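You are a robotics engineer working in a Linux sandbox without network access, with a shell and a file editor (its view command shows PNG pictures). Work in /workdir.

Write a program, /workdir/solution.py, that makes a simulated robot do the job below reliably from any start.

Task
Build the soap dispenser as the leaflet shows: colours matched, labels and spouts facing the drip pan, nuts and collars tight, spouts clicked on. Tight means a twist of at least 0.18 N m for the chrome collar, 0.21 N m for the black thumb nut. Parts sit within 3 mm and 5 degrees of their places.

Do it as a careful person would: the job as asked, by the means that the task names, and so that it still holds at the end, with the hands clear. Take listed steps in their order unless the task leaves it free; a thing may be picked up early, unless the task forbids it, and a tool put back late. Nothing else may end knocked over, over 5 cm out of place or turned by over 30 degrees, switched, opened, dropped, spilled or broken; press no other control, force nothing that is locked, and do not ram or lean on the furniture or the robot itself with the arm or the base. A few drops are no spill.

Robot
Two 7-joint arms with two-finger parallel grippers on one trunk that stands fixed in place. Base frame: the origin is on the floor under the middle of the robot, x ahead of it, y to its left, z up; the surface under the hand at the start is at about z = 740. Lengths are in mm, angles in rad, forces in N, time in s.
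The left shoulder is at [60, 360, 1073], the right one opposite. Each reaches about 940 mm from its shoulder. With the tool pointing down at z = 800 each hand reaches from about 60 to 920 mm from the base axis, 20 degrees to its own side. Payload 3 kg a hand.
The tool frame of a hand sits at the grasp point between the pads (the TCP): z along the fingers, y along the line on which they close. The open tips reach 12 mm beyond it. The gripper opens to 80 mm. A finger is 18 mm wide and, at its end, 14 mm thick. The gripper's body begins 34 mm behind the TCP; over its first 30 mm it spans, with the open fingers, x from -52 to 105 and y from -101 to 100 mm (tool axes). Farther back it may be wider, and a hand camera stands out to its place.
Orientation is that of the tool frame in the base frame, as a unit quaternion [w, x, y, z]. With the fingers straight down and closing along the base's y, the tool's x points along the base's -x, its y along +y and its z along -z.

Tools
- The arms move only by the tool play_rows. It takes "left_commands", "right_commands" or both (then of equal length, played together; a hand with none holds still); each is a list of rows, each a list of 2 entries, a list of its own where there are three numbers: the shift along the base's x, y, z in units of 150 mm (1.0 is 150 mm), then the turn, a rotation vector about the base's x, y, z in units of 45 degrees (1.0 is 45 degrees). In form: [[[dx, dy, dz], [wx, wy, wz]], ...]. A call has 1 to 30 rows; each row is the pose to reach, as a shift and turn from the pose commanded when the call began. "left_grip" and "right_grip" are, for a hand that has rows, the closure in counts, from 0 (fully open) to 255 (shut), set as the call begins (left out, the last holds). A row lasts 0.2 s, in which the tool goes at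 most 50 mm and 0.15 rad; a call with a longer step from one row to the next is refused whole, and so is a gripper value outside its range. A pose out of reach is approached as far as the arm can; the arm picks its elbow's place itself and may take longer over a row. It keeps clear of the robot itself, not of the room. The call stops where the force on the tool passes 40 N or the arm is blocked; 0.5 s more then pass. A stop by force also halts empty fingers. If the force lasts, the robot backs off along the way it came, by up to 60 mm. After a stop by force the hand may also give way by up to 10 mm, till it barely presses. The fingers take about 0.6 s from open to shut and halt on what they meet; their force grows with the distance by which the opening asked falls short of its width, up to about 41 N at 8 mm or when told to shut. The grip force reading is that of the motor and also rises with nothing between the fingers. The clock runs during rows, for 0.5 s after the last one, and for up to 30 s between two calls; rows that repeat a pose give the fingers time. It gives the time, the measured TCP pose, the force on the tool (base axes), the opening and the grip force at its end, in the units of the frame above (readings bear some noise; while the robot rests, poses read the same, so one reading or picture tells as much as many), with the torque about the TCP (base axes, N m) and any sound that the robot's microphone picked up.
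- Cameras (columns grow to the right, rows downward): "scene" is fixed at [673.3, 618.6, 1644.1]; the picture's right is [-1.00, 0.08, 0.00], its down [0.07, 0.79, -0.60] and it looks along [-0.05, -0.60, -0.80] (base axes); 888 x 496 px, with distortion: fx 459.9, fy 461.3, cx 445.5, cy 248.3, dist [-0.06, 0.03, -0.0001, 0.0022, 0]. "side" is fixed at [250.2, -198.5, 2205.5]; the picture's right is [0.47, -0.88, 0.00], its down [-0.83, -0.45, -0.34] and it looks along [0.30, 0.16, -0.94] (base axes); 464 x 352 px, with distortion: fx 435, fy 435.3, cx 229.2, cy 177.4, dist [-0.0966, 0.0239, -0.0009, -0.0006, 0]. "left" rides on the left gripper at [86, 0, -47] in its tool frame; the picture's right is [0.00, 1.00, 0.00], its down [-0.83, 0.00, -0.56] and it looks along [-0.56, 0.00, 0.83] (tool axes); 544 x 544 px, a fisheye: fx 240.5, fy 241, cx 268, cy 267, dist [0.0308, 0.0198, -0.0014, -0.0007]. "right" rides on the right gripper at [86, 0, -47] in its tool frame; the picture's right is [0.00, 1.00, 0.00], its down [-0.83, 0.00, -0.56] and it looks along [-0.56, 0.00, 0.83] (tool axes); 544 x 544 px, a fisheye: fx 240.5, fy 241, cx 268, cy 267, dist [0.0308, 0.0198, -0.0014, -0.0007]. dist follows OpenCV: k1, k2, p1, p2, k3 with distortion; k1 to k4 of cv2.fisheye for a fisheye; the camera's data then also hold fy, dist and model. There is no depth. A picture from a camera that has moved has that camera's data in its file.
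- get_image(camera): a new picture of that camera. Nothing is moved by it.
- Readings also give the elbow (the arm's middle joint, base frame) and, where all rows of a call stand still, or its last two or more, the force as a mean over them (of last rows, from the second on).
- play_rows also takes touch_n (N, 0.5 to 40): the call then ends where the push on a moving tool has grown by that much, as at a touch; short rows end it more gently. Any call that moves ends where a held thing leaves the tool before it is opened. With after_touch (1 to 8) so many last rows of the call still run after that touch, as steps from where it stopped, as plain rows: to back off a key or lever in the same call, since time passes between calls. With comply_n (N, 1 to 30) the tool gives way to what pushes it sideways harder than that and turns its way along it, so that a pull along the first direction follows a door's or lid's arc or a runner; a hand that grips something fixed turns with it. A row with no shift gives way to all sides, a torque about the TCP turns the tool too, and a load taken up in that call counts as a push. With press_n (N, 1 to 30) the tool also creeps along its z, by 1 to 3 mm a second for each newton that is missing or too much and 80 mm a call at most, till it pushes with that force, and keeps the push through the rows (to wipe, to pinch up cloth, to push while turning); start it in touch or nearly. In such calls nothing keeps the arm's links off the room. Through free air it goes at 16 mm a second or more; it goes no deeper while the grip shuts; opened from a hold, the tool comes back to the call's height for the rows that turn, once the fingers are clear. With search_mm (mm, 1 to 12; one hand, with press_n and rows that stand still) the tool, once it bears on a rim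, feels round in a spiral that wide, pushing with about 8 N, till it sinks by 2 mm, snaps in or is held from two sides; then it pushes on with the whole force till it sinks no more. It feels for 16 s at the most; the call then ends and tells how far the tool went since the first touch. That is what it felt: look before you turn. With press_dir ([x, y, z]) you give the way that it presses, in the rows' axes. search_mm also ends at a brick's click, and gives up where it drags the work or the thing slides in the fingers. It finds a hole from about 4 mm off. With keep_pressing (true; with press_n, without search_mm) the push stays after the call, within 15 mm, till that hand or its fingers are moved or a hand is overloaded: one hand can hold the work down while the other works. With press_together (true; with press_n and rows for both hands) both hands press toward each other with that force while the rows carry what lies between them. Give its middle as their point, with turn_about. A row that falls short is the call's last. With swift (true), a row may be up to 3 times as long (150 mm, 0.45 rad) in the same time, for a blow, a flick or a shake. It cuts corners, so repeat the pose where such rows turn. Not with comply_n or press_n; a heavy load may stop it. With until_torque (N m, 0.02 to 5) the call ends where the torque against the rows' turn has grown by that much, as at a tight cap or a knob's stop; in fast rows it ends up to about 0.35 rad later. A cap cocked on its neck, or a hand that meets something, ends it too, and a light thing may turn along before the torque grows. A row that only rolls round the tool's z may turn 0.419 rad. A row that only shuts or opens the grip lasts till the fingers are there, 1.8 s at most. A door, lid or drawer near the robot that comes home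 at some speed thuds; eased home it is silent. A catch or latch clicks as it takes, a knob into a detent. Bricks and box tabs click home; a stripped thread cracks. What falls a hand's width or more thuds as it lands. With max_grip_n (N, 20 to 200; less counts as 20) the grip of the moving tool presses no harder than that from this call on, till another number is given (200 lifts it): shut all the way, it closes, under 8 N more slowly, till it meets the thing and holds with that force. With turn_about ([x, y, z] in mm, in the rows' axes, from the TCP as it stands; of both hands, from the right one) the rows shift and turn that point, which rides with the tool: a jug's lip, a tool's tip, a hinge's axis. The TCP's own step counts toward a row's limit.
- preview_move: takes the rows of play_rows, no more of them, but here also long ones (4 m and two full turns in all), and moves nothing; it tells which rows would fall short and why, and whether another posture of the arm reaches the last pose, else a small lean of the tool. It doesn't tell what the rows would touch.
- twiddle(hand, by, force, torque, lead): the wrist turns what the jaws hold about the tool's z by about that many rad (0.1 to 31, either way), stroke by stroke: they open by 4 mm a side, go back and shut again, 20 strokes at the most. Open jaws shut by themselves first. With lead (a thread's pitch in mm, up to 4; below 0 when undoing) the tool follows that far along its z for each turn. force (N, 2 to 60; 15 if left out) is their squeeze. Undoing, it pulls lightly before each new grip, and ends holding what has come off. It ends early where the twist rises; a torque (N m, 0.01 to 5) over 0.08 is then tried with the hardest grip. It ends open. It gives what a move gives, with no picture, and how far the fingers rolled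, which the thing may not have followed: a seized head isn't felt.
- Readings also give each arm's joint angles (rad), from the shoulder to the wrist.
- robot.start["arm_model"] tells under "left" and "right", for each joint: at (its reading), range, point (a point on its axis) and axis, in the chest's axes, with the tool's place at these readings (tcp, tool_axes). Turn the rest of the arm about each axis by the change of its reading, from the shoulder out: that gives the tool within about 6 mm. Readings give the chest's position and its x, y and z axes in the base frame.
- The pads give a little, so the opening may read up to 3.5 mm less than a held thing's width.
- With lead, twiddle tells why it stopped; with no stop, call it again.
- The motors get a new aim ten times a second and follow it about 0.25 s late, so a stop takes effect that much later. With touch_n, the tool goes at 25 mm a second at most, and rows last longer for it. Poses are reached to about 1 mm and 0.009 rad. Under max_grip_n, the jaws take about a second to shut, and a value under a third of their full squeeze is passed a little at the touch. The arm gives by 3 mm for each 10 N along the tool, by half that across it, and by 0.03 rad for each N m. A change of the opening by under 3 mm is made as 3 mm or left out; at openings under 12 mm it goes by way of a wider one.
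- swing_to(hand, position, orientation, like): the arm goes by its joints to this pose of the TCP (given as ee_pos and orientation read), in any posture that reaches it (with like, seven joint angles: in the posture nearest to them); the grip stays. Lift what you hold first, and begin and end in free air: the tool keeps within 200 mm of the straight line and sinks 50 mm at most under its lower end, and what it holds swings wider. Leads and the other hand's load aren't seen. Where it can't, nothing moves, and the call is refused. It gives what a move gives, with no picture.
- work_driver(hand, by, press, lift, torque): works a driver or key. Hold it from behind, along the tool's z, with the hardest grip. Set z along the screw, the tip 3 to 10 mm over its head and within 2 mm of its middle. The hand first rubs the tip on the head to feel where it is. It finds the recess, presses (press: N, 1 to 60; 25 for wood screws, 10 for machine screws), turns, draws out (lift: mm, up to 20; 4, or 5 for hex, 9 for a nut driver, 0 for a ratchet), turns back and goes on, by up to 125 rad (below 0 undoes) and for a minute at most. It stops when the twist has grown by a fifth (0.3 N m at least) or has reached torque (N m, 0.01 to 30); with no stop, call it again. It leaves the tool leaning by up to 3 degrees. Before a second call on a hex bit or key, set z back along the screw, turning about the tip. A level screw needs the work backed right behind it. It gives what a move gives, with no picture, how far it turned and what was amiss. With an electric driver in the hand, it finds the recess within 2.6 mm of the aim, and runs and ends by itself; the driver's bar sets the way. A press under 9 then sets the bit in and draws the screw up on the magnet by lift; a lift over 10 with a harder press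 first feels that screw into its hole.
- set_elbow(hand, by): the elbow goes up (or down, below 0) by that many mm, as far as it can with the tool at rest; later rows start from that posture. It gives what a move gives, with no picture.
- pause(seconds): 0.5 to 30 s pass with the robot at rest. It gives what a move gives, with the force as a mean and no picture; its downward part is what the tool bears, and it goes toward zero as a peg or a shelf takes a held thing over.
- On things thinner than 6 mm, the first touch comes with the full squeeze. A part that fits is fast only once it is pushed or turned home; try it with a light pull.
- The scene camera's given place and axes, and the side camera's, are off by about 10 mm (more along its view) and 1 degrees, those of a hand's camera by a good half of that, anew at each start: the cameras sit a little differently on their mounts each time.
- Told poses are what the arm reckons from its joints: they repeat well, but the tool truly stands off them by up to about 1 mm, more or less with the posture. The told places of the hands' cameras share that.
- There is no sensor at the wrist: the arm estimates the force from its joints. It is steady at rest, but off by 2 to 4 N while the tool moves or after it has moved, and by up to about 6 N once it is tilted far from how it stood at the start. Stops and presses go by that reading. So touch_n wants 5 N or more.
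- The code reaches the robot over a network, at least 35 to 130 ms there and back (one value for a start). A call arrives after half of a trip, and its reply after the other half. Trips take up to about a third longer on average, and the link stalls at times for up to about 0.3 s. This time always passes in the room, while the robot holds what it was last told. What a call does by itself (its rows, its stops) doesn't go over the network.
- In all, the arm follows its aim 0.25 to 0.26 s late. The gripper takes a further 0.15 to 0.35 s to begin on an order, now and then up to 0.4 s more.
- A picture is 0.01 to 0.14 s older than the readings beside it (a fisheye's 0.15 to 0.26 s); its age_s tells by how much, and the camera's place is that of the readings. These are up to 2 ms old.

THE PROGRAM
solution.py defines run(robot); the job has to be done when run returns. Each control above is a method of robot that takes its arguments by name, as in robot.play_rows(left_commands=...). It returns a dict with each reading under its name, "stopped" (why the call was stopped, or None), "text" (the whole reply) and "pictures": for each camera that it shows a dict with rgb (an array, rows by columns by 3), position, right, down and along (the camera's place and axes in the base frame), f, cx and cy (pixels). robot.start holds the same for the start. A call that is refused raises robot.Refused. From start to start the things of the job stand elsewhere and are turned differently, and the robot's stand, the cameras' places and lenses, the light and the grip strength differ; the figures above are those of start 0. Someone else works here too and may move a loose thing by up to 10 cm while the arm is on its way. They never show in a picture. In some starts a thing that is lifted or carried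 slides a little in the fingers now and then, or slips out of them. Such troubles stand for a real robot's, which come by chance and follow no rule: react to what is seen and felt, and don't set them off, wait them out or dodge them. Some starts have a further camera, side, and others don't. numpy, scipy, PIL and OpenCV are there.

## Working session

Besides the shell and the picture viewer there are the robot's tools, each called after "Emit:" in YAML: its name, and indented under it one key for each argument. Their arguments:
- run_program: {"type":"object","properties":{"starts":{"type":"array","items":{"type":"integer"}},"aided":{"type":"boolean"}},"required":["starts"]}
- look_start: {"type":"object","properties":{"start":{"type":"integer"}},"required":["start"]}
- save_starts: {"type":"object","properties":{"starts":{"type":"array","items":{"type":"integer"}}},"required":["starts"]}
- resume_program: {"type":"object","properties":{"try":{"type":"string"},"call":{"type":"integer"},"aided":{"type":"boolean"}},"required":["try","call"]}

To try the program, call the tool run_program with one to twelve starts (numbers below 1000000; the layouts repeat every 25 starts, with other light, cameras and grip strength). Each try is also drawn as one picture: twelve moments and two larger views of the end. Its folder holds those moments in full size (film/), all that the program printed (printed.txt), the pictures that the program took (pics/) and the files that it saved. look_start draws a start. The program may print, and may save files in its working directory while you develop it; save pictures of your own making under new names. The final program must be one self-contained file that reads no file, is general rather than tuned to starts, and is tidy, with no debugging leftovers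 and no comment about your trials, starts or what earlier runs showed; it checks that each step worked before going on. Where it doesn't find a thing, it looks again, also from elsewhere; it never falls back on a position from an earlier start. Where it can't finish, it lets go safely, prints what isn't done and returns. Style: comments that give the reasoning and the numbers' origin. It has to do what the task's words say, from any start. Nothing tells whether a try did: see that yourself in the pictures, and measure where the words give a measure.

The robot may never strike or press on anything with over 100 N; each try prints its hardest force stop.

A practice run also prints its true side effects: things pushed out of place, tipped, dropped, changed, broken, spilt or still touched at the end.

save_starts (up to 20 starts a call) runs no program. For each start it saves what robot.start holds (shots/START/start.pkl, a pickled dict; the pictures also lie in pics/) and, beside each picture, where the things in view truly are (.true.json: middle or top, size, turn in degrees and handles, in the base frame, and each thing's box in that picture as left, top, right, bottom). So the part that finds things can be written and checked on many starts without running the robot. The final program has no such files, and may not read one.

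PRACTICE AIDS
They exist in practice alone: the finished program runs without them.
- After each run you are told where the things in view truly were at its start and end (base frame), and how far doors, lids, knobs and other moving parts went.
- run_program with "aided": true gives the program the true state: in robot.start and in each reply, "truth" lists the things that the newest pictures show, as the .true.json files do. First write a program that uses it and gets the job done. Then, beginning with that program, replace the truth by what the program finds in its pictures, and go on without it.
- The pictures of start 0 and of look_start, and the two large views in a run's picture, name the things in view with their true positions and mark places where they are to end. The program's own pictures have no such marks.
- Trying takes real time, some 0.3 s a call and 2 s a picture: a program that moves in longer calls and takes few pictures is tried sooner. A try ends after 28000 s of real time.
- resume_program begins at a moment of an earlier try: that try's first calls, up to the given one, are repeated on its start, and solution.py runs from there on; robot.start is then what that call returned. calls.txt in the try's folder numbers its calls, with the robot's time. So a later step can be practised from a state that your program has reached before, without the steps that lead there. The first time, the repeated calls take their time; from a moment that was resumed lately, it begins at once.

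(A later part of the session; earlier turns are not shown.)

```bash
cd /workdir && wc -l src/* && cat src/10_geometry.py src/20_parts.py
```

```text
  246 src/10_geometry.py
  217 src/20_parts.py
  228 src/30_vision.py
  120 src/32_search.py
  208 src/34_world.py
  148 src/40_arm.py
  246 src/50_plan.py
 1413 total
import itertools
import types

import cv2
import numpy as np
from scipy import ndimage
from scipy.optimize import linprog
from scipy.spatial.transform import Rotation
from scipy.stats import siegelslopes

# --------------------------------------------------------------------------------------------
# Geometry. Lengths are in mm, angles in degrees unless said otherwise; a pose is a 4 x 4 matrix.
# --------------------------------------------------------------------------------------------

X, Y, Z = np.eye(3)


def unit(v):
    v = np.asarray(v, float)
    return v / (np.linalg.norm(v, axis=-1, keepdims=True) + 1e-12)


def pose(position=(0, 0, 0), axes=np.eye(3)):
    T = np.eye(4)
    T[:3, :3], T[:3, 3] = axes, position
    return T


def shift(*by):
    return pose(by if len(by) == 3 else by[0])


def turn(axis, degrees):
    return pose(axes=Rotation.from_rotvec(unit(axis) * np.radians(degrees)).as_matrix())


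def inverse(T):
    return pose(-T[:3, :3].T @ T[:3, 3], T[:3, :3].T)


def place(T, points):
    return np.asarray(points, float) @ T[:3, :3].T + T[:3, 3]


def about(point, T):
    """The motion T, with its turn taken about a point instead of the origin."""
    return shift(point) @ T @ shift(-np.asarray(point, float))


def screw(step):
    """The pose for a shift (mm) and a rotation vector (rad), given as six numbers."""
    return pose(step[:3], Rotation.from_rotvec(step[3:6]).as_matrix())


def rotation_vector(T):
    return Rotation.from_matrix(T[:3, :3]).as_rotvec()


def unscrew(T):
    return np.r_[T[:3, 3], rotation_vector(T)]


def angle_between(a, b):
    return np.degrees(np.arccos(np.clip(unit(a) @ unit(b), -1, 1)))


def swing(a, b):
    """The shortest turn that takes direction a to direction b."""
    axis = np.cross(a, b)
    if np.linalg.norm(axis) < 1e-9:
        axis = np.cross(a, X if abs(unit(a)[0]) < 0.9 else Y)
    return turn(axis, angle_between(a, b))


def apart(A, B):
    """How far two poses differ: (mm, degrees)."""
    return np.linalg.norm(A[:3, 3] - B[:3, 3]), np.degrees(np.linalg.norm(rotation_vector(inverse(A) @ B)))


def heading(v):
    return np.degrees(np.arctan2(v[1], v[0]))


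def wrap(degrees):
    return (degrees + 180) % 360 - 180


class Solids:
    """Boxes and cylinders (round about their z). They hide things and stand in the hand's way."""

    def __init__(self, frames=(), halves=(), rounds=(), fillets=()):
        self.frames = np.array(frames, float).reshape(-1, 4, 4)
        self.halves = np.array(halves, float).reshape(-1, 3)
        self.rounds = np.array(rounds, bool)
        self.fillets = np.array(fillets, float)

    def __add__(self, other):
        return Solids(*(np.concatenate([getattr(self, k), getattr(other, k)])
                        for k in ("frames", "halves", "rounds", "fillets")))

    def at(self, T):
        return Solids(T @ self.frames, self.halves, self.rounds, self.fillets)

    def only(self, keep):
        return Solids(self.frames[keep], self.halves[keep], self.rounds[keep], self.fillets[keep])

    def local(self, points):
        return (points[None] - self.frames[:, None, :3, 3]) @ self.frames[:, :3, :3]

    def distance(self, points):
        """For each point, the distance to the nearest solid; below 0 inside one."""
        if not len(self.frames) or not len(points):
            return np.full(len(points), 1e3)
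        p = np.abs(self.local(points))
        q = p - self.halves[:, None]
        r = self.rounds
        q[r, :, 0] = np.hypot(p[r, :, 0], p[r, :, 1]) - self.halves[r, :1]
        q[r, :, 1] = -1e3
        outside = np.sqrt((np.maximum(q, 0) ** 2).sum(-1))
        return (outside + np.minimum(q.max(-1), 0)).min(0)

    def cut(self, points, ends, grow):
        """Where the ways from the points to the ends enter and leave each solid, from 0 to 1."""
        half = np.maximum(self.halves + np.reshape(grow, (-1, 1)), 0.05)[:, None]
        a = self.local(points)
        d = self.local(ends) - a
        d[np.abs(d) < 1e-9] = 1e-9
        t0, t1 = (-half - a) / d, (half - a) / d
        enter, leave = np.minimum(t0, t1).max(-1), np.maximum(t0, t1).min(-1)
        r = self.rounds
        if r.any():
            aa, dd = a[r, :, :2], d[r, :, :2]
            qa, qb = (dd * dd).sum(-1), (aa * dd).sum(-1)
            disc = qb * qb - qa * ((aa * aa).sum(-1) - half[r, :, 0] ** 2)
            root = np.sqrt(np.maximum(disc, 0))
            enter[r] = np.where(disc > 0, np.maximum(enter[r], (-qb - root) / qa), np.inf)
            leave[r] = np.minimum(leave[r], (-qb + root) / qa)
        return enter, leave

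    def hide(self, points, eye, grow=0.0):
        """Which of the points cannot be seen from the eye."""
        if not len(self.frames) or not len(points):
            return np.zeros(len(points), bool)
        # Only solids near the bundle of sight lines need the exact test.
        middle = points.mean(0)
        to_eye = eye - middle
        centres = self.frames[:, :3, 3] - middle
        along = np.clip(centres @ to_eye / (to_eye @ to_eye), 0, 1)
        off = np.linalg.norm(centres - along[:, None] * to_eye, axis=1)
        spread = np.linalg.norm(points - middle, axis=1).max()
        near = self.only(off < spread + np.linalg.norm(self.halves, axis=1) + abs(grow))
        # A solid shrinks by a little more than its fillet takes off a corner (0.3 r), so that it
        # does not hide its own edges.
        enter, leave = near.cut(points, eye[None], grow - 0.2 - 0.32 * near.fillets)
        return ((enter < leave) & (leave > 0) & (enter < 1)).any(0)

    def skin(self, spacing):
        """Points spread over the solids' surfaces."""
        out = []
        for frame, half, is_round in zip(self.frames, self.halves, self.rounds):
            axes = [np.linspace(-h, h, int(np.ceil(2 * h / spacing)) + 1) for h in half]
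            if is_round:
                rings = [(half[0], z) for z in axes[2]]
                rings += [(r, z) for r in np.arange(0, half[0] - 1, spacing) for z in (-half[2], half[2])]
                for r, z in rings:
                    a = np.linspace(0, 2 * np.pi, int(2 * np.pi * r / spacing) + 4, endpoint=False)
                    out.append(place(frame, np.stack([r * np.cos(a), r * np.sin(a), z + 0 * a], 1)))
            else:
                p = np.stack(np.meshgrid(*axes), -1).reshape(-1, 3)
                out.append(place(frame, p[(np.abs(p) > half - 1e-6).any(1)]))
        return np.concatenate(out) if out else np.zeros((0, 3))


class Shape:
    """A part's model: points along the edges that pictures show, and the solids it is made of.

    Each edge point has a tangent, the normals of the two faces that meet there, and a radius by
    which the edge is rounded. The side of a cylinder is its axis with that radius and no faces.
    """

    def __init__(self, spacing=2.5):
        self.spacing = spacing
        self.edges = np.zeros((0, 14))
        self.solids = Solids()

    def add(self, points, tangent, face1, face2, radius=0.0, crease=True):
        n = len(points)
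        columns = [np.broadcast_to(c, (n, 3)) for c in (points, tangent, face1, face2)]
        self.edges = np.vstack([self.edges, np.column_stack(columns + [np.full(n, radius), np.full(n, crease)])])

    def line(self, a, b, face1, face2, radius=0.0, crease=True):
        a, b = np.array(a, float), np.array(b, float)
        n = max(1, int(np.linalg.norm(b - a) / self.spacing + 0.537))
        self.add(a + np.outer((np.arange(n) + 0.5) / n, b - a), unit(b - a), face1, face2, radius, crease)

    def ring(self, radius, z, up, outward=1, fillet=0.0, centre=(0, 0), crease=True):
        """The rim of a cylinder's end (facing up or down), or of a hole in it (outward = -1)."""
        n = max(10, int(2 * np.pi * radius / self.spacing + 0.537))
        a = (np.arange(n) + 0.5) * 2 * np.pi / n
        out = np.stack([np.cos(a), np.sin(a), 0 * a], 1)
        self.add(out * (radius - outward * fillet) + [*centre, z - up * fillet], np.cross(Z, out),
                 outward * out, up * Z, fillet, crease)

    def block(self, low, high, fillet=0.0, frame=np.eye(4), is_round=False):
        low, high = np.array(low, float), np.array(high, float)
        self.solids += Solids([frame @ shift((low + high) / 2)], [(high - low) / 2], [is_round], [fillet])

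    def box(self, low, high, fillet=0.0, frame=np.eye(4), crease=True, foot=True, solid=True):
        if solid:
            self.block(low, high, fillet, frame)
        inner = np.array([np.add(low, fillet), np.subtract(high, fillet)], float)
        for k, i, j in itertools.product(range(3), range(2), range(2)):
            u, v = (k + 1) % 3, (k + 2) % 3
            ends = inner.copy()
            ends[:, u], ends[:, v] = inner[i, u], inner[j, v]
            if foot or ends[1, 2] > inner[0, 2]:
                self.line(*place(frame, ends), (2 * i - 1) * frame[:3, u], (2 * j - 1) * frame[:3, v], fillet, crease)

    def cylinder(self, radius, z0, z1, fillet=0.0, centre=(0, 0), ends=(-1, 1), sides=True):
        cx, cy = centre
        self.block((cx - radius, cy - radius, z0), (cx + radius, cy + radius, z1), fillet, is_round=True)
        for up in ends:
            self.ring(radius, z1 if up > 0 else z0, up, 1, fillet, centre)
        if sides:
            bottom, top = (cx, cy, z0 + fillet), (cx, cy, z1 - fillet)
            self.line(bottom, top, 0 * Z, 0 * Z, radius)
            self.line(top, bottom, 0 * Z, 0 * Z, radius)

    def contour(self, T, eye):
        """The edges that face the eye: points, tangents, outward normals, and which are outline."""
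        e = self.edges
        points, tangent, face1, face2, radius = e[:, :3], e[:, 3:6], e[:, 6:9], e[:, 9:12], e[:, 12:13]
        sight = place(inverse(T), eye) - points
        across = sight - tangent * (sight * tangent).sum(1, keepdims=True)
        side = unit(np.cross(tangent, sight))
        both = face1 + face2
        side[(side * both).sum(1) < 0] *= -1
        front1, front2 = (face1 * sight).sum(1) > 0, (face2 * sight).sum(1) > 0
        outline = (front1 != front2) | ~both.any(1)
        # A rounded edge shows where the sight line grazes it.
        sine = np.minimum(radius / np.linalg.norm(across, axis=1, keepdims=True), 0.9)
        grazed = side * np.sqrt(1 - sine ** 2) + unit(across) * sine
        points = points + radius * np.where(outline[:, None], grazed, unit(both))
        keep = outline | (front1 & front2 & (e[:, 13] > 0))
        R = T[:3, :3]
        return place(T, points[keep]), tangent[keep] @ R.T, side[keep] @ R.T, outline[keep], np.flatnonzero(keep)


# --------------------------------------------------------------------------------------------
# The kit. Sizes were measured in close-up pictures. A part's frame has z up and x away from the
# drip pan, as it sits in the dispenser.
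# --------------------------------------------------------------------------------------------

TABLE, MAT = 740.0, 8.0                    # the table's height (from the task), the mat's thickness
PITCH, POSTS = 72.0, 130.0                 # from the middle pocket to the next, and to a post
POCKETS = {"green": PITCH, "orange": 0.0, "purple": -PITCH}      # as on the leaflet


def hand_solids(gap):
    """The gripper in its tool frame: fingers (the first four solids), body, camera and wrist."""
    s = Shape()
    for side in (np.eye(4), turn(Z, 180)):
        s.block((-9, gap / 2, -7), (9, gap / 2 + 14.5, 12.25), frame=side)
        s.block((-10.5, gap / 2 + 1, -36), (10.5, gap / 2 + 26, -7), frame=side)
    s.block((-22, -102, -110), (22, 102, -34))
    s.block((-52, -17, -78), (-22, 17, -42))
    s.block((-45, -45, -210), (45, 45, -105), is_round=True)
    s.block((22, -17, -80), (105, 17, -47))
    return s.solids


def pads_shape():
    """The outline of the two black pads at full opening, as the hand's camera sees it."""
    s = Shape(1)
    for side in (1, -1):
        corners = np.array([(8.8, 43, 9.5), (8.8, 49.6, 9.5), (8.8, 49.6, -4.95),
                            (-10.35, 49.6, -4.95), (-10.35, 43, -4.95)]) * (1, side, 1)
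        for a, b in zip(corners, corners[1:]):
            s.line(a + unit(b - a), b - unit(b - a), X - Z, Z - X)
    return s


def mat_shape():
    s = Shape(12)
    s.box((-160, -390, -MAT), (160, 390, 0), foot=False)
    return s


def bench_shape():
    """In the mat's frame: the table, the mat, and what is fixed on and beside it."""
    s = Shape()
    s.block((-194, -594, -60), (420, 594, -MAT))
    s.block((-160, -390, -MAT), (160, 390, 0))
    s.block((90, -368, 90), (130, -202, 94))                     # the pump rack
    for y in (-368, -206):
        s.block((90, y, 0), (130, y + 4, 90))
    for y in (205, 275, 345):                                    # tile holders
        s.block((-125, y - 25, 0), (-115, y + 25, 9))
    for y in (-100, 100):                                        # the bar's rests
        s.block((105, y - 5, 0), (141, y + 5, 12))
    for y in (-215, -280, -345):                                 # pegs
        s.block((22, y - 3, 0), (28, y + 3, 9), is_round=True)
    s.block((72, 426, -MAT), (360, 610, 70))                     # the tub of cloths
    s.block((95, 440, 70), (330, 595, 85))
    return s


def leaflet_shape():
    """An A3 sheet on a stand that slopes by 60 degrees, with 10 mm to spare at each side."""
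    s = Shape(12)
    s.box((0, -220, -5), (305, 220, 1), frame=turn(Y, -60))
    s.block((-5, -220, 0), (5, 220, 8))
    return s


def base_shape():
    s = Shape(5)
    s.box((-101, -146.5, -12), (31.6, 146.5, 0), 1, crease=False)
    for y in POCKETS.values():
        for k in range(4):
            wall = shift(0, y, 0) @ turn(Z, 90 * k)
            s.block((25, -27.4, 0), (27.4, 27.4, 18), frame=wall)
            s.line(*place(wall, [(25, -25, 18), (25, 25, 18)]), -wall[:3, 0], Z)
            s.line(*place(wall, [(27.4, -27.4, 18), (27.4, 27.4, 18)]), wall[:3, 0], Z)
        for x in (-40, -32):                                     # the walls of the tile's slot
            s.block((x, y - 25, 0), (x + 2, y + 25, 10))
    for y in (-POSTS, POSTS):
        s.spacing = 4
        s.cylinder(8, 0, 90, centre=(0, y), ends=(1,))
        s.spacing = 2
        s.cylinder(4, 90, 107, 0.5, centre=(0, y), ends=(1,))
    return s


def bar_shape():
    s = Shape(5)
    s.box((-21, -145, 0), (21, 145, 5), 0.3, solid=False)
    s.spacing = 3
    for y in POCKETS.values():
        s.ring(13, 5, 1, -1, centre=(0, y))
    for y in (-POSTS, POSTS):
        s.ring(4.2, 5, 1, -1, centre=(0, y))
    for x in (-21, 13):
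        s.block((x, -145, 0), (x + 8, 145, 5))
    for y0, y1 in ((-145, -85.5), (-58.5, -13.5), (13.5, 58.5), (85.5, 145)):
        s.block((-13, y0, 0), (13, y1, 5))
    return s


def pan_shape():
    s = Shape(4)
    s.box((-23.5, -95, 0), (23.5, 95, 14), 1, crease=False, solid=False)
    s.block((-23.5, -95, 0), (23.5, 95, 4), 1)
    for k, (u, v) in enumerate([(23.5, 95), (95, 23.5)] * 2):
        s.block((u - 3, -v, 0), (u, v, 14), 1, turn(Z, 90 * k))
    return s


def grid_shape():
    s = Shape(6)
    for x in np.linspace(-18, 18, 5):
        s.box((x - 1.5, -87, 0), (x + 1.5, 87, 8), foot=abs(x) > 17)
    s.spacing = 2
    for y in (-91, -2, 87):
        s.box((-19.5, y, 0), (19.5, y + 4, 8), foot=y != -2)
    s.box((-2, -12, 8), (2, 12, 20), foot=False)
    return s


def tile_shape():
    s = Shape(2)
    s.box((-2, -22, 0), (2, 22, 28), 0.5, crease=False)
    return s


def flask_shape():
    s = Shape(3)
    s.box((-24, -24, 0), (24, 24, 90), 5, crease=False)
    s.spacing = 2
    s.cylinder(12, 90, 111, 0.7, ends=(1,))
    s.ring(8.5, 111, 1, -1)
    return s


def pump_shape():
    """The origin is under the flange."""
    s = Shape(1.5)
    s.cylinder(4, 11, 31, 0.5, ends=(1,))
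    s.cylinder(7, 2, 11, 0.5, ends=(1,))
    s.cylinder(12, 0, 2, 0.3)
    s.spacing = 3
    s.cylinder(7.5, -26, 0, ends=(-1,))
    s.cylinder(2.5, -90, -26, ends=())
    return s


def collar_shape():
    """Its side is a mirror and shows no edges; its top does."""
    s = Shape(2)
    s.block((-17, -17, 0), (17, 17, 17), 1, is_round=True)
    s.ring(16, 18, 1)
    s.ring(7.6, 18, 1, -1)
    return s


def nut_shape():
    """A knurled disc on a hub."""
    s = Shape(2)
    s.cylinder(8, 0, 4, ends=(-1,))
    s.cylinder(13.5, 4, 14.5, 0.5)
    s.ring(4, 14.5, 1, -1)
    s.ring(4, 0, -1, -1)
    return s


def spout_shape():
    s = Shape(2)
    s.cylinder(11.75, 0, 23, 1)
    s.ring(4.5, 0, -1, -1)
    s.box((-57.5, -3.8, -3.5), (-10, 3.8, 3.5), 0.5, shift(0, 0, 18.6) @ turn(Y, -3.5), crease=False)
    return s


class Kind:
    """What is known of a kind of part.

    fold: in how many turns about z it is the same part (0: in any turn); looks: the same for its
    outline alone. lying: the turns that bring it to rest in other ways than upright. seen: the
    evidence that it has to reach, which is more than other things of the kit give for its shape.
    """

    def __init__(self, name, shape, fold=1, looks=None, tone=None, lying=(), seen=0.3):
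        self.name, self.shape, self.fold, self.tone, self.seen = name, shape, fold, tone, seen
        self.looks = fold if looks is None else looks
        self.skin = shape.solids.skin(3 if np.ptp(shape.edges[:, :3]) < 350 else 40)
        self.middle = (self.skin.min(0) + self.skin.max(0)) / 2
        self.radius = np.linalg.norm(self.skin - self.middle, axis=1).max()
        self.rests = [self.resting(R) for R in (np.eye(4), *lying)]
        self.stands = name not in ("tile", "pump")               # these need a holder to stay upright

    def resting(self, R):
        """The pose that is turned so and has its lowest point at height 0."""
        return shift(0, 0, -place(R, self.skin)[:, 2].min()) @ R

    def nearest_rest(self, T):
        """The way of resting that is nearest to a pose, be it turned about its z to a like outline."""
        spins = np.arange(self.looks) * 360 / self.looks if self.looks else [heading(T[2]) - 90]
        return max((rest @ turn(Z, -spin) for rest in self.rests for spin in spins), key=lambda rest: rest[2, :3] @ T[2, :3])


KINDS = {kind.name: kind for kind in (
    Kind("leaflet", leaflet_shape()),
    Kind("base", base_shape()),
    Kind("pan", pan_shape(), 2, seen=0.55),
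    Kind("grid", grid_shape(), 2, seen=0.37),
    Kind("tile", tile_shape(), 1, 2, lying=[turn(Y, 90)]),
    Kind("flask", flask_shape(), 1, 4, lying=[turn(X, 90)]),
    Kind("bar", bar_shape(), 2),
    Kind("nut", nut_shape(), 0, tone="black", lying=[turn(X, 90), turn(X, 180)]),
    Kind("pump", pump_shape(), 0, lying=[turn(X, 84)]),
    Kind("collar", collar_shape(), 0, seen=0.5),
    # On its side a spout rests on its cylinder and the tip of its arm; upside down, on its top.
    Kind("spout", spout_shape(), lying=[turn(Y, -8) @ turn(X, 90), turn(Y, -8) @ turn(X, -90), turn(X, 180)]))}
```

```bash
cd /workdir && cat src/30_vision.py src/32_search.py
```

```text
# --------------------------------------------------------------------------------------------
# Seeing: pictures of the hand cameras, and fitting models to the edges in them.
# --------------------------------------------------------------------------------------------

# Hue (degrees), how far from it still counts, and the least saturation.
HUES = {"teal": (178, 24, 0.16), "orange": (28, 13, 0.36), "green": (128, 27, 0.22), "purple": (272, 35, 0.2)}
TONES = [*HUES, "black"]


def sample(image, uv):
    uv = np.asarray(uv, np.float32)
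    return cv2.remap(image, uv[..., 0], uv[..., 1], cv2.INTER_LINEAR)


class Camera:
    """What is learnt about a hand's camera: how it sits on its mount, how far its arm stands off
    the told poses, and its colour cast."""

    def __init__(self):
        self.nominal, self.mount, self.drift, self.whites = None, np.eye(4), np.eye(4), []

    def balance(self, rgb):
        """Scale the colours so that the table, the largest pale thing in view, is a neutral 180."""
        pixels = rgb[::6, ::6].reshape(-1, 3).astype(np.float32)
        pale = pixels[pixels.min(1) > np.percentile(pixels.min(1), 88)]
        if len(self.whites) < 9:                                 # close-ups show too little table
            self.whites.append(np.median(pale, axis=0))
        return rgb * (180 / np.median(self.whites, axis=0)).astype(np.float32)


class View:
    """One picture of a fisheye camera."""

    def __init__(self, picture, camera, tool, gap):
        # The camera is rigid with the tool, so its place follows from the tool's: the fingers and
        # what they hold then always stand at the same place in the picture.
        if camera.nominal is None:
            axes = Rotation.from_matrix(np.transpose([picture[k] for k in ("right", "down", "along")]))
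            camera.nominal = inverse(tool) @ pose(picture["position"], axes.as_matrix())
        self.told, self.camera = tool @ camera.nominal, camera
        self.focal, self.centre = np.array([picture["f"], picture["fy"]]), np.array([picture["cx"], picture["cy"]])
        self.dist = [*picture["dist"][::-1], 1]
        self.tool, self.hand = tool, hand_solids(gap).only(slice(0, 5)).at(tool)
        self.image = cv2.GaussianBlur(camera.balance(picture["rgb"]), (0, 0), 0.6)
        # Most of a picture is smooth, so the median step between pixels is the grain.
        middle = self.image[100:300, 100:440]
        self.grain = max(float(np.median(np.linalg.norm(np.diff(middle, axis=0), axis=-1))), 1.5)
        hue, saturation, value = cv2.split(cv2.cvtColor(cv2.GaussianBlur(self.image, (0, 0), 0.8), cv2.COLOR_RGB2HSV))
        tones = [np.clip((spread - np.abs(wrap(hue - middle))) / 8 + 0.5, 0, 1)
                 * np.clip((saturation - least) / 0.1 + 0.5, 0, 1) * np.clip(value / 15 - 1, 0, 1)
                 for middle, spread, least in HUES.values()]
        tones.append(np.clip((85 - value) / 25, 0, 1) * np.clip((0.35 - saturation) / 0.1, 0, 1))
        self.tones = {name: (255 * t).astype(np.uint8) for name, t in zip(TONES, tones)}

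    @property
    def T(self):
        return self.camera.drift @ self.told @ self.camera.mount

    @property
    def eye(self):
        return self.T[:3, 3]

    def project(self, points):
        c = place(inverse(self.T), points)
        r = np.hypot(c[..., 0], c[..., 1]) + 1e-9
        angle = np.arctan2(r, c[..., 2])
        scale = angle * np.polyval(self.dist, np.minimum(angle, 1.6) ** 2) / r
        return c[..., :2] * scale[..., None] * self.focal + self.centre

    def rays(self, uv):
        """Sight lines in the camera's own axes."""
        q = (uv - self.centre) / self.focal
        angle = bent = np.linalg.norm(q, axis=-1, keepdims=True) + 1e-12
        for _ in range(6):
            angle = bent / np.polyval(self.dist, angle ** 2)
        return np.concatenate([q * np.sin(angle) / bent, np.cos(angle)], -1)

    def sees(self, points, margin=1.5):
        """Which points lie inside the picture's circle and are not behind the hand."""
        uv = self.project(points)
        size = np.array(self.image.shape[1::-1])
        inside = (np.linalg.norm(uv - self.centre, axis=-1) < 1.18 * self.focal[0]) & ((uv > 5) & (uv < size - 6)).all(-1)
        inside[inside] = ~self.hand.hide(points[inside], self.eye, margin)
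        return inside

    def contour(self, shape, T, others):
        """The shape's visible edge points, with their pixels, directions there and outward normals.
        The other solids may hide it; None says that nothing does, not even the hand."""
        points, tangent, outward, outline, _ = shape.contour(T, self.eye)
        keep = np.ones(len(points), bool)
        if others is not None:
            keep = self.sees(points)
            keep[keep] = ~(shape.solids.at(T) + others).hide(points[keep], self.eye)
        points, uv = points[keep], self.project(points[keep])
        along = self.project(points + 0.3 * tangent[keep]) - uv
        # An edge seen end on has many points in few pixels: they count for less.
        weight = np.minimum(np.linalg.norm(along, axis=1) / 0.3, 1)
        along = unit(along)
        across = np.stack([-along[:, 1], along[:, 0]], 1)
        across[((self.project(points + 0.3 * outward[keep]) - uv) * across).sum(1) < 0] *= -1
        return points, uv, along, across, outline[keep], weight

    def match(self, shape, T, others, reach, tone=None):
        """Look across each model edge for an edge in the picture, within reach (pixels).

        Returns the model points, the planes through the eye and the edges found (as normals in
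        the camera's axes), and weights. With a tone, only edges where that tone ends count.
        """
        points, uv, along, across, outline, weight = self.contour(shape, T, others)
        if not len(points):
            return points, points, weight
        steps = np.arange(-reach - 1, reach + 1.01, 0.5)
        image = self.image if tone is None else self.tones[tone]
        profile = sum(sample(image, uv[:, None] + across[:, None] * steps[:, None] + k * along[:, None])
                      .astype(np.float32) for k in (-1.5, 0, 1.5)) / 3
        fall = profile[:, :-2] - profile[:, 2:]
        slope = np.linalg.norm(fall, axis=-1) / self.grain if tone is None else fall * outline[:, None] / 8
        peak = (slope[:, 1:-1] >= slope[:, 2:]) & (slope[:, 1:-1] > slope[:, :-2]) & (slope[:, 1:-1] > 1.5)
        merit = peak * np.clip(slope[:, 1:-1], 0, 16) ** 0.7 * np.exp(-0.5 * (steps[2:-2] / (0.6 * reach)) ** 2)
        i = np.flatnonzero(peak.any(1))
        j = merit[i].argmax(1) + 1
        before, at, after = slope[i, j - 1], slope[i, j], slope[i, j + 1]
        found = uv[i] + across[i] * (steps[j + 1] + 0.25 * (before - after) / (before - 2 * at + after - 1e-6))[:, None]
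        planes = unit(np.cross(self.rays(found), self.rays(found + 0.5 * along[i])))
        return points[i], planes, weight[i] * np.minimum(at / 6, 1)

    def residuals(self, points, planes):
        """Pixels between model points and the edges found, and how these change with a small
        screw motion of the points in the base frame, and of the camera in its own."""
        local = place(inverse(self.T), points)
        normal = planes * self.focal[0] / np.linalg.norm(local, axis=1, keepdims=True)
        world = normal @ self.T[:3, :3].T
        return (local * normal).sum(1), np.hstack([world, np.cross(points, world)]), -np.hstack([normal, np.cross(local, normal)])

    def evidence(self, shape, T, others, tone=None):
        """How well the picture bears the shape out: (sum of agreement, sum of weights).

        An edge that runs the model's way counts up to +1, one across it -1, so that clutter gives 0.
        """
        points, uv, along, across, outline, weight = self.contour(shape, T, others)
        if not len(points):
            return 0.0, 0.0
        spots = uv[:, None] + across[:, None] * np.array([-0.6, 0, 0.6])[:, None]
        a, b = (((sample(self.image, spots + 0.7 * d[:, None]) - sample(self.image, spots - 0.7 * d[:, None])) ** 2)
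                .sum(-1).mean(-1) for d in (across, along))
        agreement = (a - b) / (a + b + (4 * self.grain) ** 2)
        if tone:
            inside = sample(self.tones[tone], uv[:, None] + across[:, None] * np.array([-2.5, -1.2, 2.0])[:, None]) / 255
            agreement *= np.where(outline, inside[:, :2].max(1), inside.max(1))
        weight = weight * (200 / np.linalg.norm(points - self.eye, axis=1)) ** 2
        return float(agreement @ weight), float(weight.sum())


def robust_step(residual, slopes, weight, prior, offset, scale):
    """The step that best removes the residuals, with outliers set aside and a prior held to."""
    step = np.zeros(len(offset))
    for _ in range(5):
        w = weight / (1 + ((residual + slopes @ step) / scale) ** 2) ** 2
        step = -np.linalg.solve(slopes.T @ (slopes * w[:, None]) + prior, slopes.T @ (w * residual) + prior @ offset)
    return step


def lever(frame):
    """Turns a small screw motion in the frame's axes, about its origin, into one in the base frame."""
    R, p = frame[:3, :3], frame[:3, 3]
    return np.block([[R, np.cross(p, R.T).T], [np.zeros((3, 3)), R]])


def stiffness(doubt):
    """The prior for doubts given in mm and degrees."""
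    return np.diag(1 / np.r_[doubt[:3], np.radians(doubt[3:])] ** 2)


def fit(shape, T, views, others, doubt, frame=None, reaches=(5, 4, 3, 2, 1.5), tone=None):
    """Refine a pose. The doubt in it is given along and about the axes of the frame."""
    frame = shift(T[:3, 3]) if frame is None else frame
    moved = np.eye(4)
    for reach in reaches:
        now = frame @ moved @ inverse(frame) @ T
        rows = []
        for view in views:
            points, planes, weight = view.match(shape, now, others, reach, tone)
            residual, slopes, _ = view.residuals(points, planes)
            rows.append((residual, slopes @ lever(frame), weight))
        moved = screw(robust_step(*map(np.concatenate, zip(*rows)), stiffness(doubt), unscrew(moved), 0.3 * reach)) @ moved
    return frame @ moved @ inverse(frame) @ T


def calibrate(views, things, others, reaches, tone=None, mounts=True):
    """Fit the cameras' mounts and the arms' drifts together with the places of things that lie flat."""
    cameras = list({view.camera: None for view in views})
    n, m = len(things), len(cameras)
    # The task puts a hand's camera about 6 mm and half a degree off, and the tool 1 mm.
    doubts = ([(50, 50, 1e-3, 1e-3, 1e-3, 20)] * n + [(3, 3, 3, 0.3, 0.3, 0.3)] * m
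              + [(0.3, 0.3, 0.3, 0.02, 0.02, 0.02)] * m)
    prior = np.diag(np.concatenate([np.diag(stiffness(d)) for d in doubts]))
    middle = shift(things[0].T[:3, 3])
    for reach in reaches:
        rows = []
        for (k, thing), view in itertools.product(enumerate(things), views):
            points, planes, weight = view.match(thing.shape, thing.T, others(thing), reach, tone)
            residual, by_motion, by_mount = view.residuals(points, planes)
            slopes, c = np.zeros((len(points), n + 2 * m, 6)), cameras.index(view.camera)
            slopes[:, k] = by_motion @ lever(shift(thing.T[:3, 3]))
            slopes[:, n + c], slopes[:, n + m + c] = by_mount * mounts, -by_motion @ lever(middle)
            rows.append((residual, slopes.reshape(-1, 6 * len(doubts)), weight))
        so_far = ([np.zeros(6)] * n + [unscrew(c.mount) * mounts for c in cameras]
                  + [unscrew(inverse(middle) @ c.drift @ middle) for c in cameras])
        steps = robust_step(*map(np.concatenate, zip(*rows)), prior, np.concatenate(so_far), 0.3 * reach)
        steps = [screw(step) for step in steps.reshape(-1, 6)]
        for thing, step in zip(things, steps):
            thing.T = about(thing.T[:3, 3], step) @ thing.T
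        for c, camera in enumerate(cameras):
            camera.mount = camera.mount @ steps[n + c]
            camera.drift = about(middle[:3, 3], steps[n + m + c]) @ camera.drift


def centre_on_pads(camera, views):
    """Correct a camera's place by its view of the pads, which the arm's own errors don't touch."""
    shifts = []
    for view in views:
        if view.camera is camera:
            tool = camera.drift @ view.tool
            seen = fit(pads_shape(), tool, [view], None, (3, 3, 3, 1e-3, 1e-3, 1e-3), reaches=(8, 6, 4, 3, 2))
            shifts.append((tool - seen)[:3, 3] @ view.T[:3, :3])
    camera.mount = camera.mount @ shift(np.median(shifts, axis=0))


class Relief:
    """The height of the topmost solid over each square millimetre of the table."""

    LOW, SIZE = np.array([380, -900]), np.array([800, 1700])

    def __init__(self, solids, under=None):
        self.z = np.zeros(self.SIZE, np.float32) if under is None else under.copy()
        for k, (frame, half) in enumerate(zip(solids.frames, solids.halves)):
            span = np.abs(frame[:2, :3]) @ half + 1
            x, y = (np.arange(*np.clip([int(c - s - low), int(c + s - low) + 2], 0, size))
                    for c, s, low, size in zip(frame[:2, 3], span, self.LOW, self.SIZE))
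            if len(x) and len(y):
                cells = self.z[x[0]:x[-1] + 1, y[0]:y[-1] + 1]
                tops = np.stack(np.meshgrid(x + self.LOW[0], y + self.LOW[1], [2000.0], indexing="ij"), -1).reshape(-1, 3)
                enter, leave = solids.only([k]).cut(tops, tops - 2000 * Z, 0)
                np.maximum(cells, np.where(enter < leave, 2000 * (1 - enter), 0).reshape(cells.shape), out=cells)
        self.widened = {0: self.z}

    def at(self, points, margin=0):
        """The greatest height within the margin of each point."""
        if margin not in self.widened:
            self.widened[margin] = cv2.dilate(self.z, cv2.getStructuringElement(cv2.MORPH_ELLIPSE, (2 * margin + 1,) * 2))
        x, y = (np.clip(points[..., k] - self.LOW[k] + 0.5, 0, self.SIZE[k] - 1).astype(np.int32) for k in (0, 1))
        return self.widened[margin][x, y]


class Layers:
    """The views laid onto surfaces at given heights over the ground, to find things by their top view.

    An edge that truly lies at such a height falls on the same cells in all views, and others don't.
    A cell holds the edge's strength and its doubled direction as a complex number.
    """

    STEP = 2.0

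    def __init__(self, views, low, high, ground):
        self.views, self.low, self.levels = views, np.array(low, float), {}
        self.cells = np.stack(np.meshgrid(*(np.arange(a, b, self.STEP) for a, b in zip(low, high)), [0.0], indexing="ij"), -1)[:, :, 0]
        self.cells[..., 2] = ground(self.cells)
        z = self.cells[..., 2].astype(np.float32)
        self.even = cv2.morphologyEx(z, cv2.MORPH_GRADIENT, np.ones((3, 3))) < 3

    def level(self, height, tone):
        if height not in self.levels:
            size = self.cells.shape[:2]
            edges, tones, total = np.zeros(size, np.complex64), np.zeros((len(TONES), *size), np.float32), np.zeros(size, np.float32)
            for view in self.views:
                first, last = (np.clip((view.eye[:2] + d - self.low) / self.STEP, 0, size).astype(int) for d in ((-480, -380), (480, 380)))
                if (last - first).min() < 8:
                    continue
                window = np.s_[first[0]:last[0], first[1]:last[1]]
                points = self.cells[window] + height * Z
                few = points[2::4, 2::4]
                distance = np.linalg.norm(view.eye - few, axis=-1)
                weight = view.sees(few.reshape(-1, 3), 4).reshape(distance.shape) * (200 * np.maximum(view.eye[2] - few[..., 2], 0) / distance ** 2) ** 2
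                weight = cv2.resize(weight.astype(np.float32), points.shape[1::-1])
                uv = view.project(points).astype(np.float32)
                image = sample(view.image, uv)
                gx, gy = cv2.Sobel(image, -1, 0, 1, scale=0.25), cv2.Sobel(image, -1, 1, 0, scale=0.25)
                xx, yy, xy = (cv2.transform(a * b, np.ones((1, 3))) for a, b in ((gx, gx), (gy, gy), (gx, gy)))
                edges[window] += weight * (xx - yy + 2j * xy) / (xx + yy + (8 * view.grain) ** 2)
                for k, name in enumerate(TONES):
                    tones[k][window] += weight * sample(view.tones[name], uv)
                total[window] += weight
            total += 0.1
            self.levels[height] = edges * self.even / total, (tones / total).astype(np.uint8)
        edges, tones = self.levels[height]
        if tone:
            edges = edges * cv2.dilate(tones[TONES.index(tone)], np.ones((5, 5))) / np.float32(255)
        return [cv2.GaussianBlur(np.ascontiguousarray(c), (0, 0), 0.6) for c in (edges.real, edges.imag)]

    def find(self, shape, rest, yaws, tone, count, allowed=True):
        """The best places for a shape that rests so, as (score, pose), best first."""
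        eye = np.array([3.0, 2.0, 1e4])
        points, tangent, *_ = shape.contour(rest, eye)
        keep = (np.abs(tangent[:, 2]) < 0.5) & ~shape.solids.at(rest).hide(points, eye)
        every = max(1, keep.sum() // 50)
        points, tangent = points[keep][::every], tangent[keep][::every]
        middle = (points.min(0) + points.max(0)) / 2 * [1, 1, 0]
        # Heights are put in steps of 4 mm, and only the five commonest are used.
        heights = 4 * np.round(points[:, 2] / 4)
        values, counts = np.unique(heights, return_counts=True)
        values = values[np.argsort(-counts)[:5]]
        heights = values[np.abs(heights[:, None] - values).argmin(1)]
        pad = int(np.linalg.norm((points - middle)[:, :2], axis=1).max() / self.STEP) + 2
        maps = {h: [np.pad(c, pad) for c in self.level(h, tone)] for h in values}
        n, m = self.even.shape
        best, best_yaw = np.zeros((n, m), np.float32), np.zeros((n, m), np.float32)
        for yaw in yaws:
            score = np.zeros((n, m), np.float32)
            cells = np.round(place(turn(Z, yaw), points - middle)[:, :2] / self.STEP).astype(int) + pad
            for (i, j), angle, h in zip(cells, 2 * (np.arctan2(tangent[:, 1], tangent[:, 0]) + np.radians(yaw)), heights):
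                for layer, factor in zip(maps[h], (-np.cos(angle), -np.sin(angle))):
                    cv2.scaleAdd(layer[i:i + n, j:j + m], factor / len(cells), score, score)
            best_yaw[score > best] = yaw
            np.maximum(best, score, out=best)
        peaks = np.argwhere((best == cv2.dilate(best, np.ones((9, 9)))) & (best > 0.04) & allowed)
        peaks = peaks[np.argsort(-best[tuple(peaks.T)])[:count]]
        floor = ndimage.median_filter(self.cells[..., 2], 3)
        return [(float(best[i, j]), shift(*self.cells[i, j, :2], floor[i, j]) @ turn(Z, best_yaw[i, j]) @ shift(-middle) @ rest)
                for i, j in peaks]


def triangulate(views):
    """Points of print and other texture that two of the views both show."""
    sift, points = cv2.SIFT_create(contrastThreshold=0.02), [np.zeros((0, 3))]
    found = [(view, *sift.detectAndCompute(np.clip(view.image.mean(-1), 0, 255).astype(np.uint8), None)) for view in views]
    for (a, spots_a, marks_a), (b, spots_b, marks_b) in itertools.combinations(found, 2):
        pairs = [m for m, second in cv2.BFMatcher().knnMatch(marks_a, marks_b, 2) if m.distance < 0.8 * second.distance]
        ray_a = a.rays(np.reshape([spots_a[m.queryIdx].pt for m in pairs], (-1, 2))) @ a.T[:3, :3].T
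        ray_b = b.rays(np.reshape([spots_b[m.trainIdx].pt for m in pairs], (-1, 2))) @ b.T[:3, :3].T
        normal, between_eyes = np.cross(ray_a, ray_b), b.eye - a.eye
        sine = np.linalg.norm(normal, axis=1) + 1e-9
        depth = (np.cross(between_eyes, ray_b) * normal).sum(1) / sine ** 2
        # Sight lines have to meet, at a fair angle, and beyond the fingers.
        good = (np.abs(normal @ between_eyes) < 1.5 * sine) & (sine > 0.14) & (depth > 130)
        points.append(a.eye + (ray_a * depth[:, None])[good])
    return np.concatenate(points)
```

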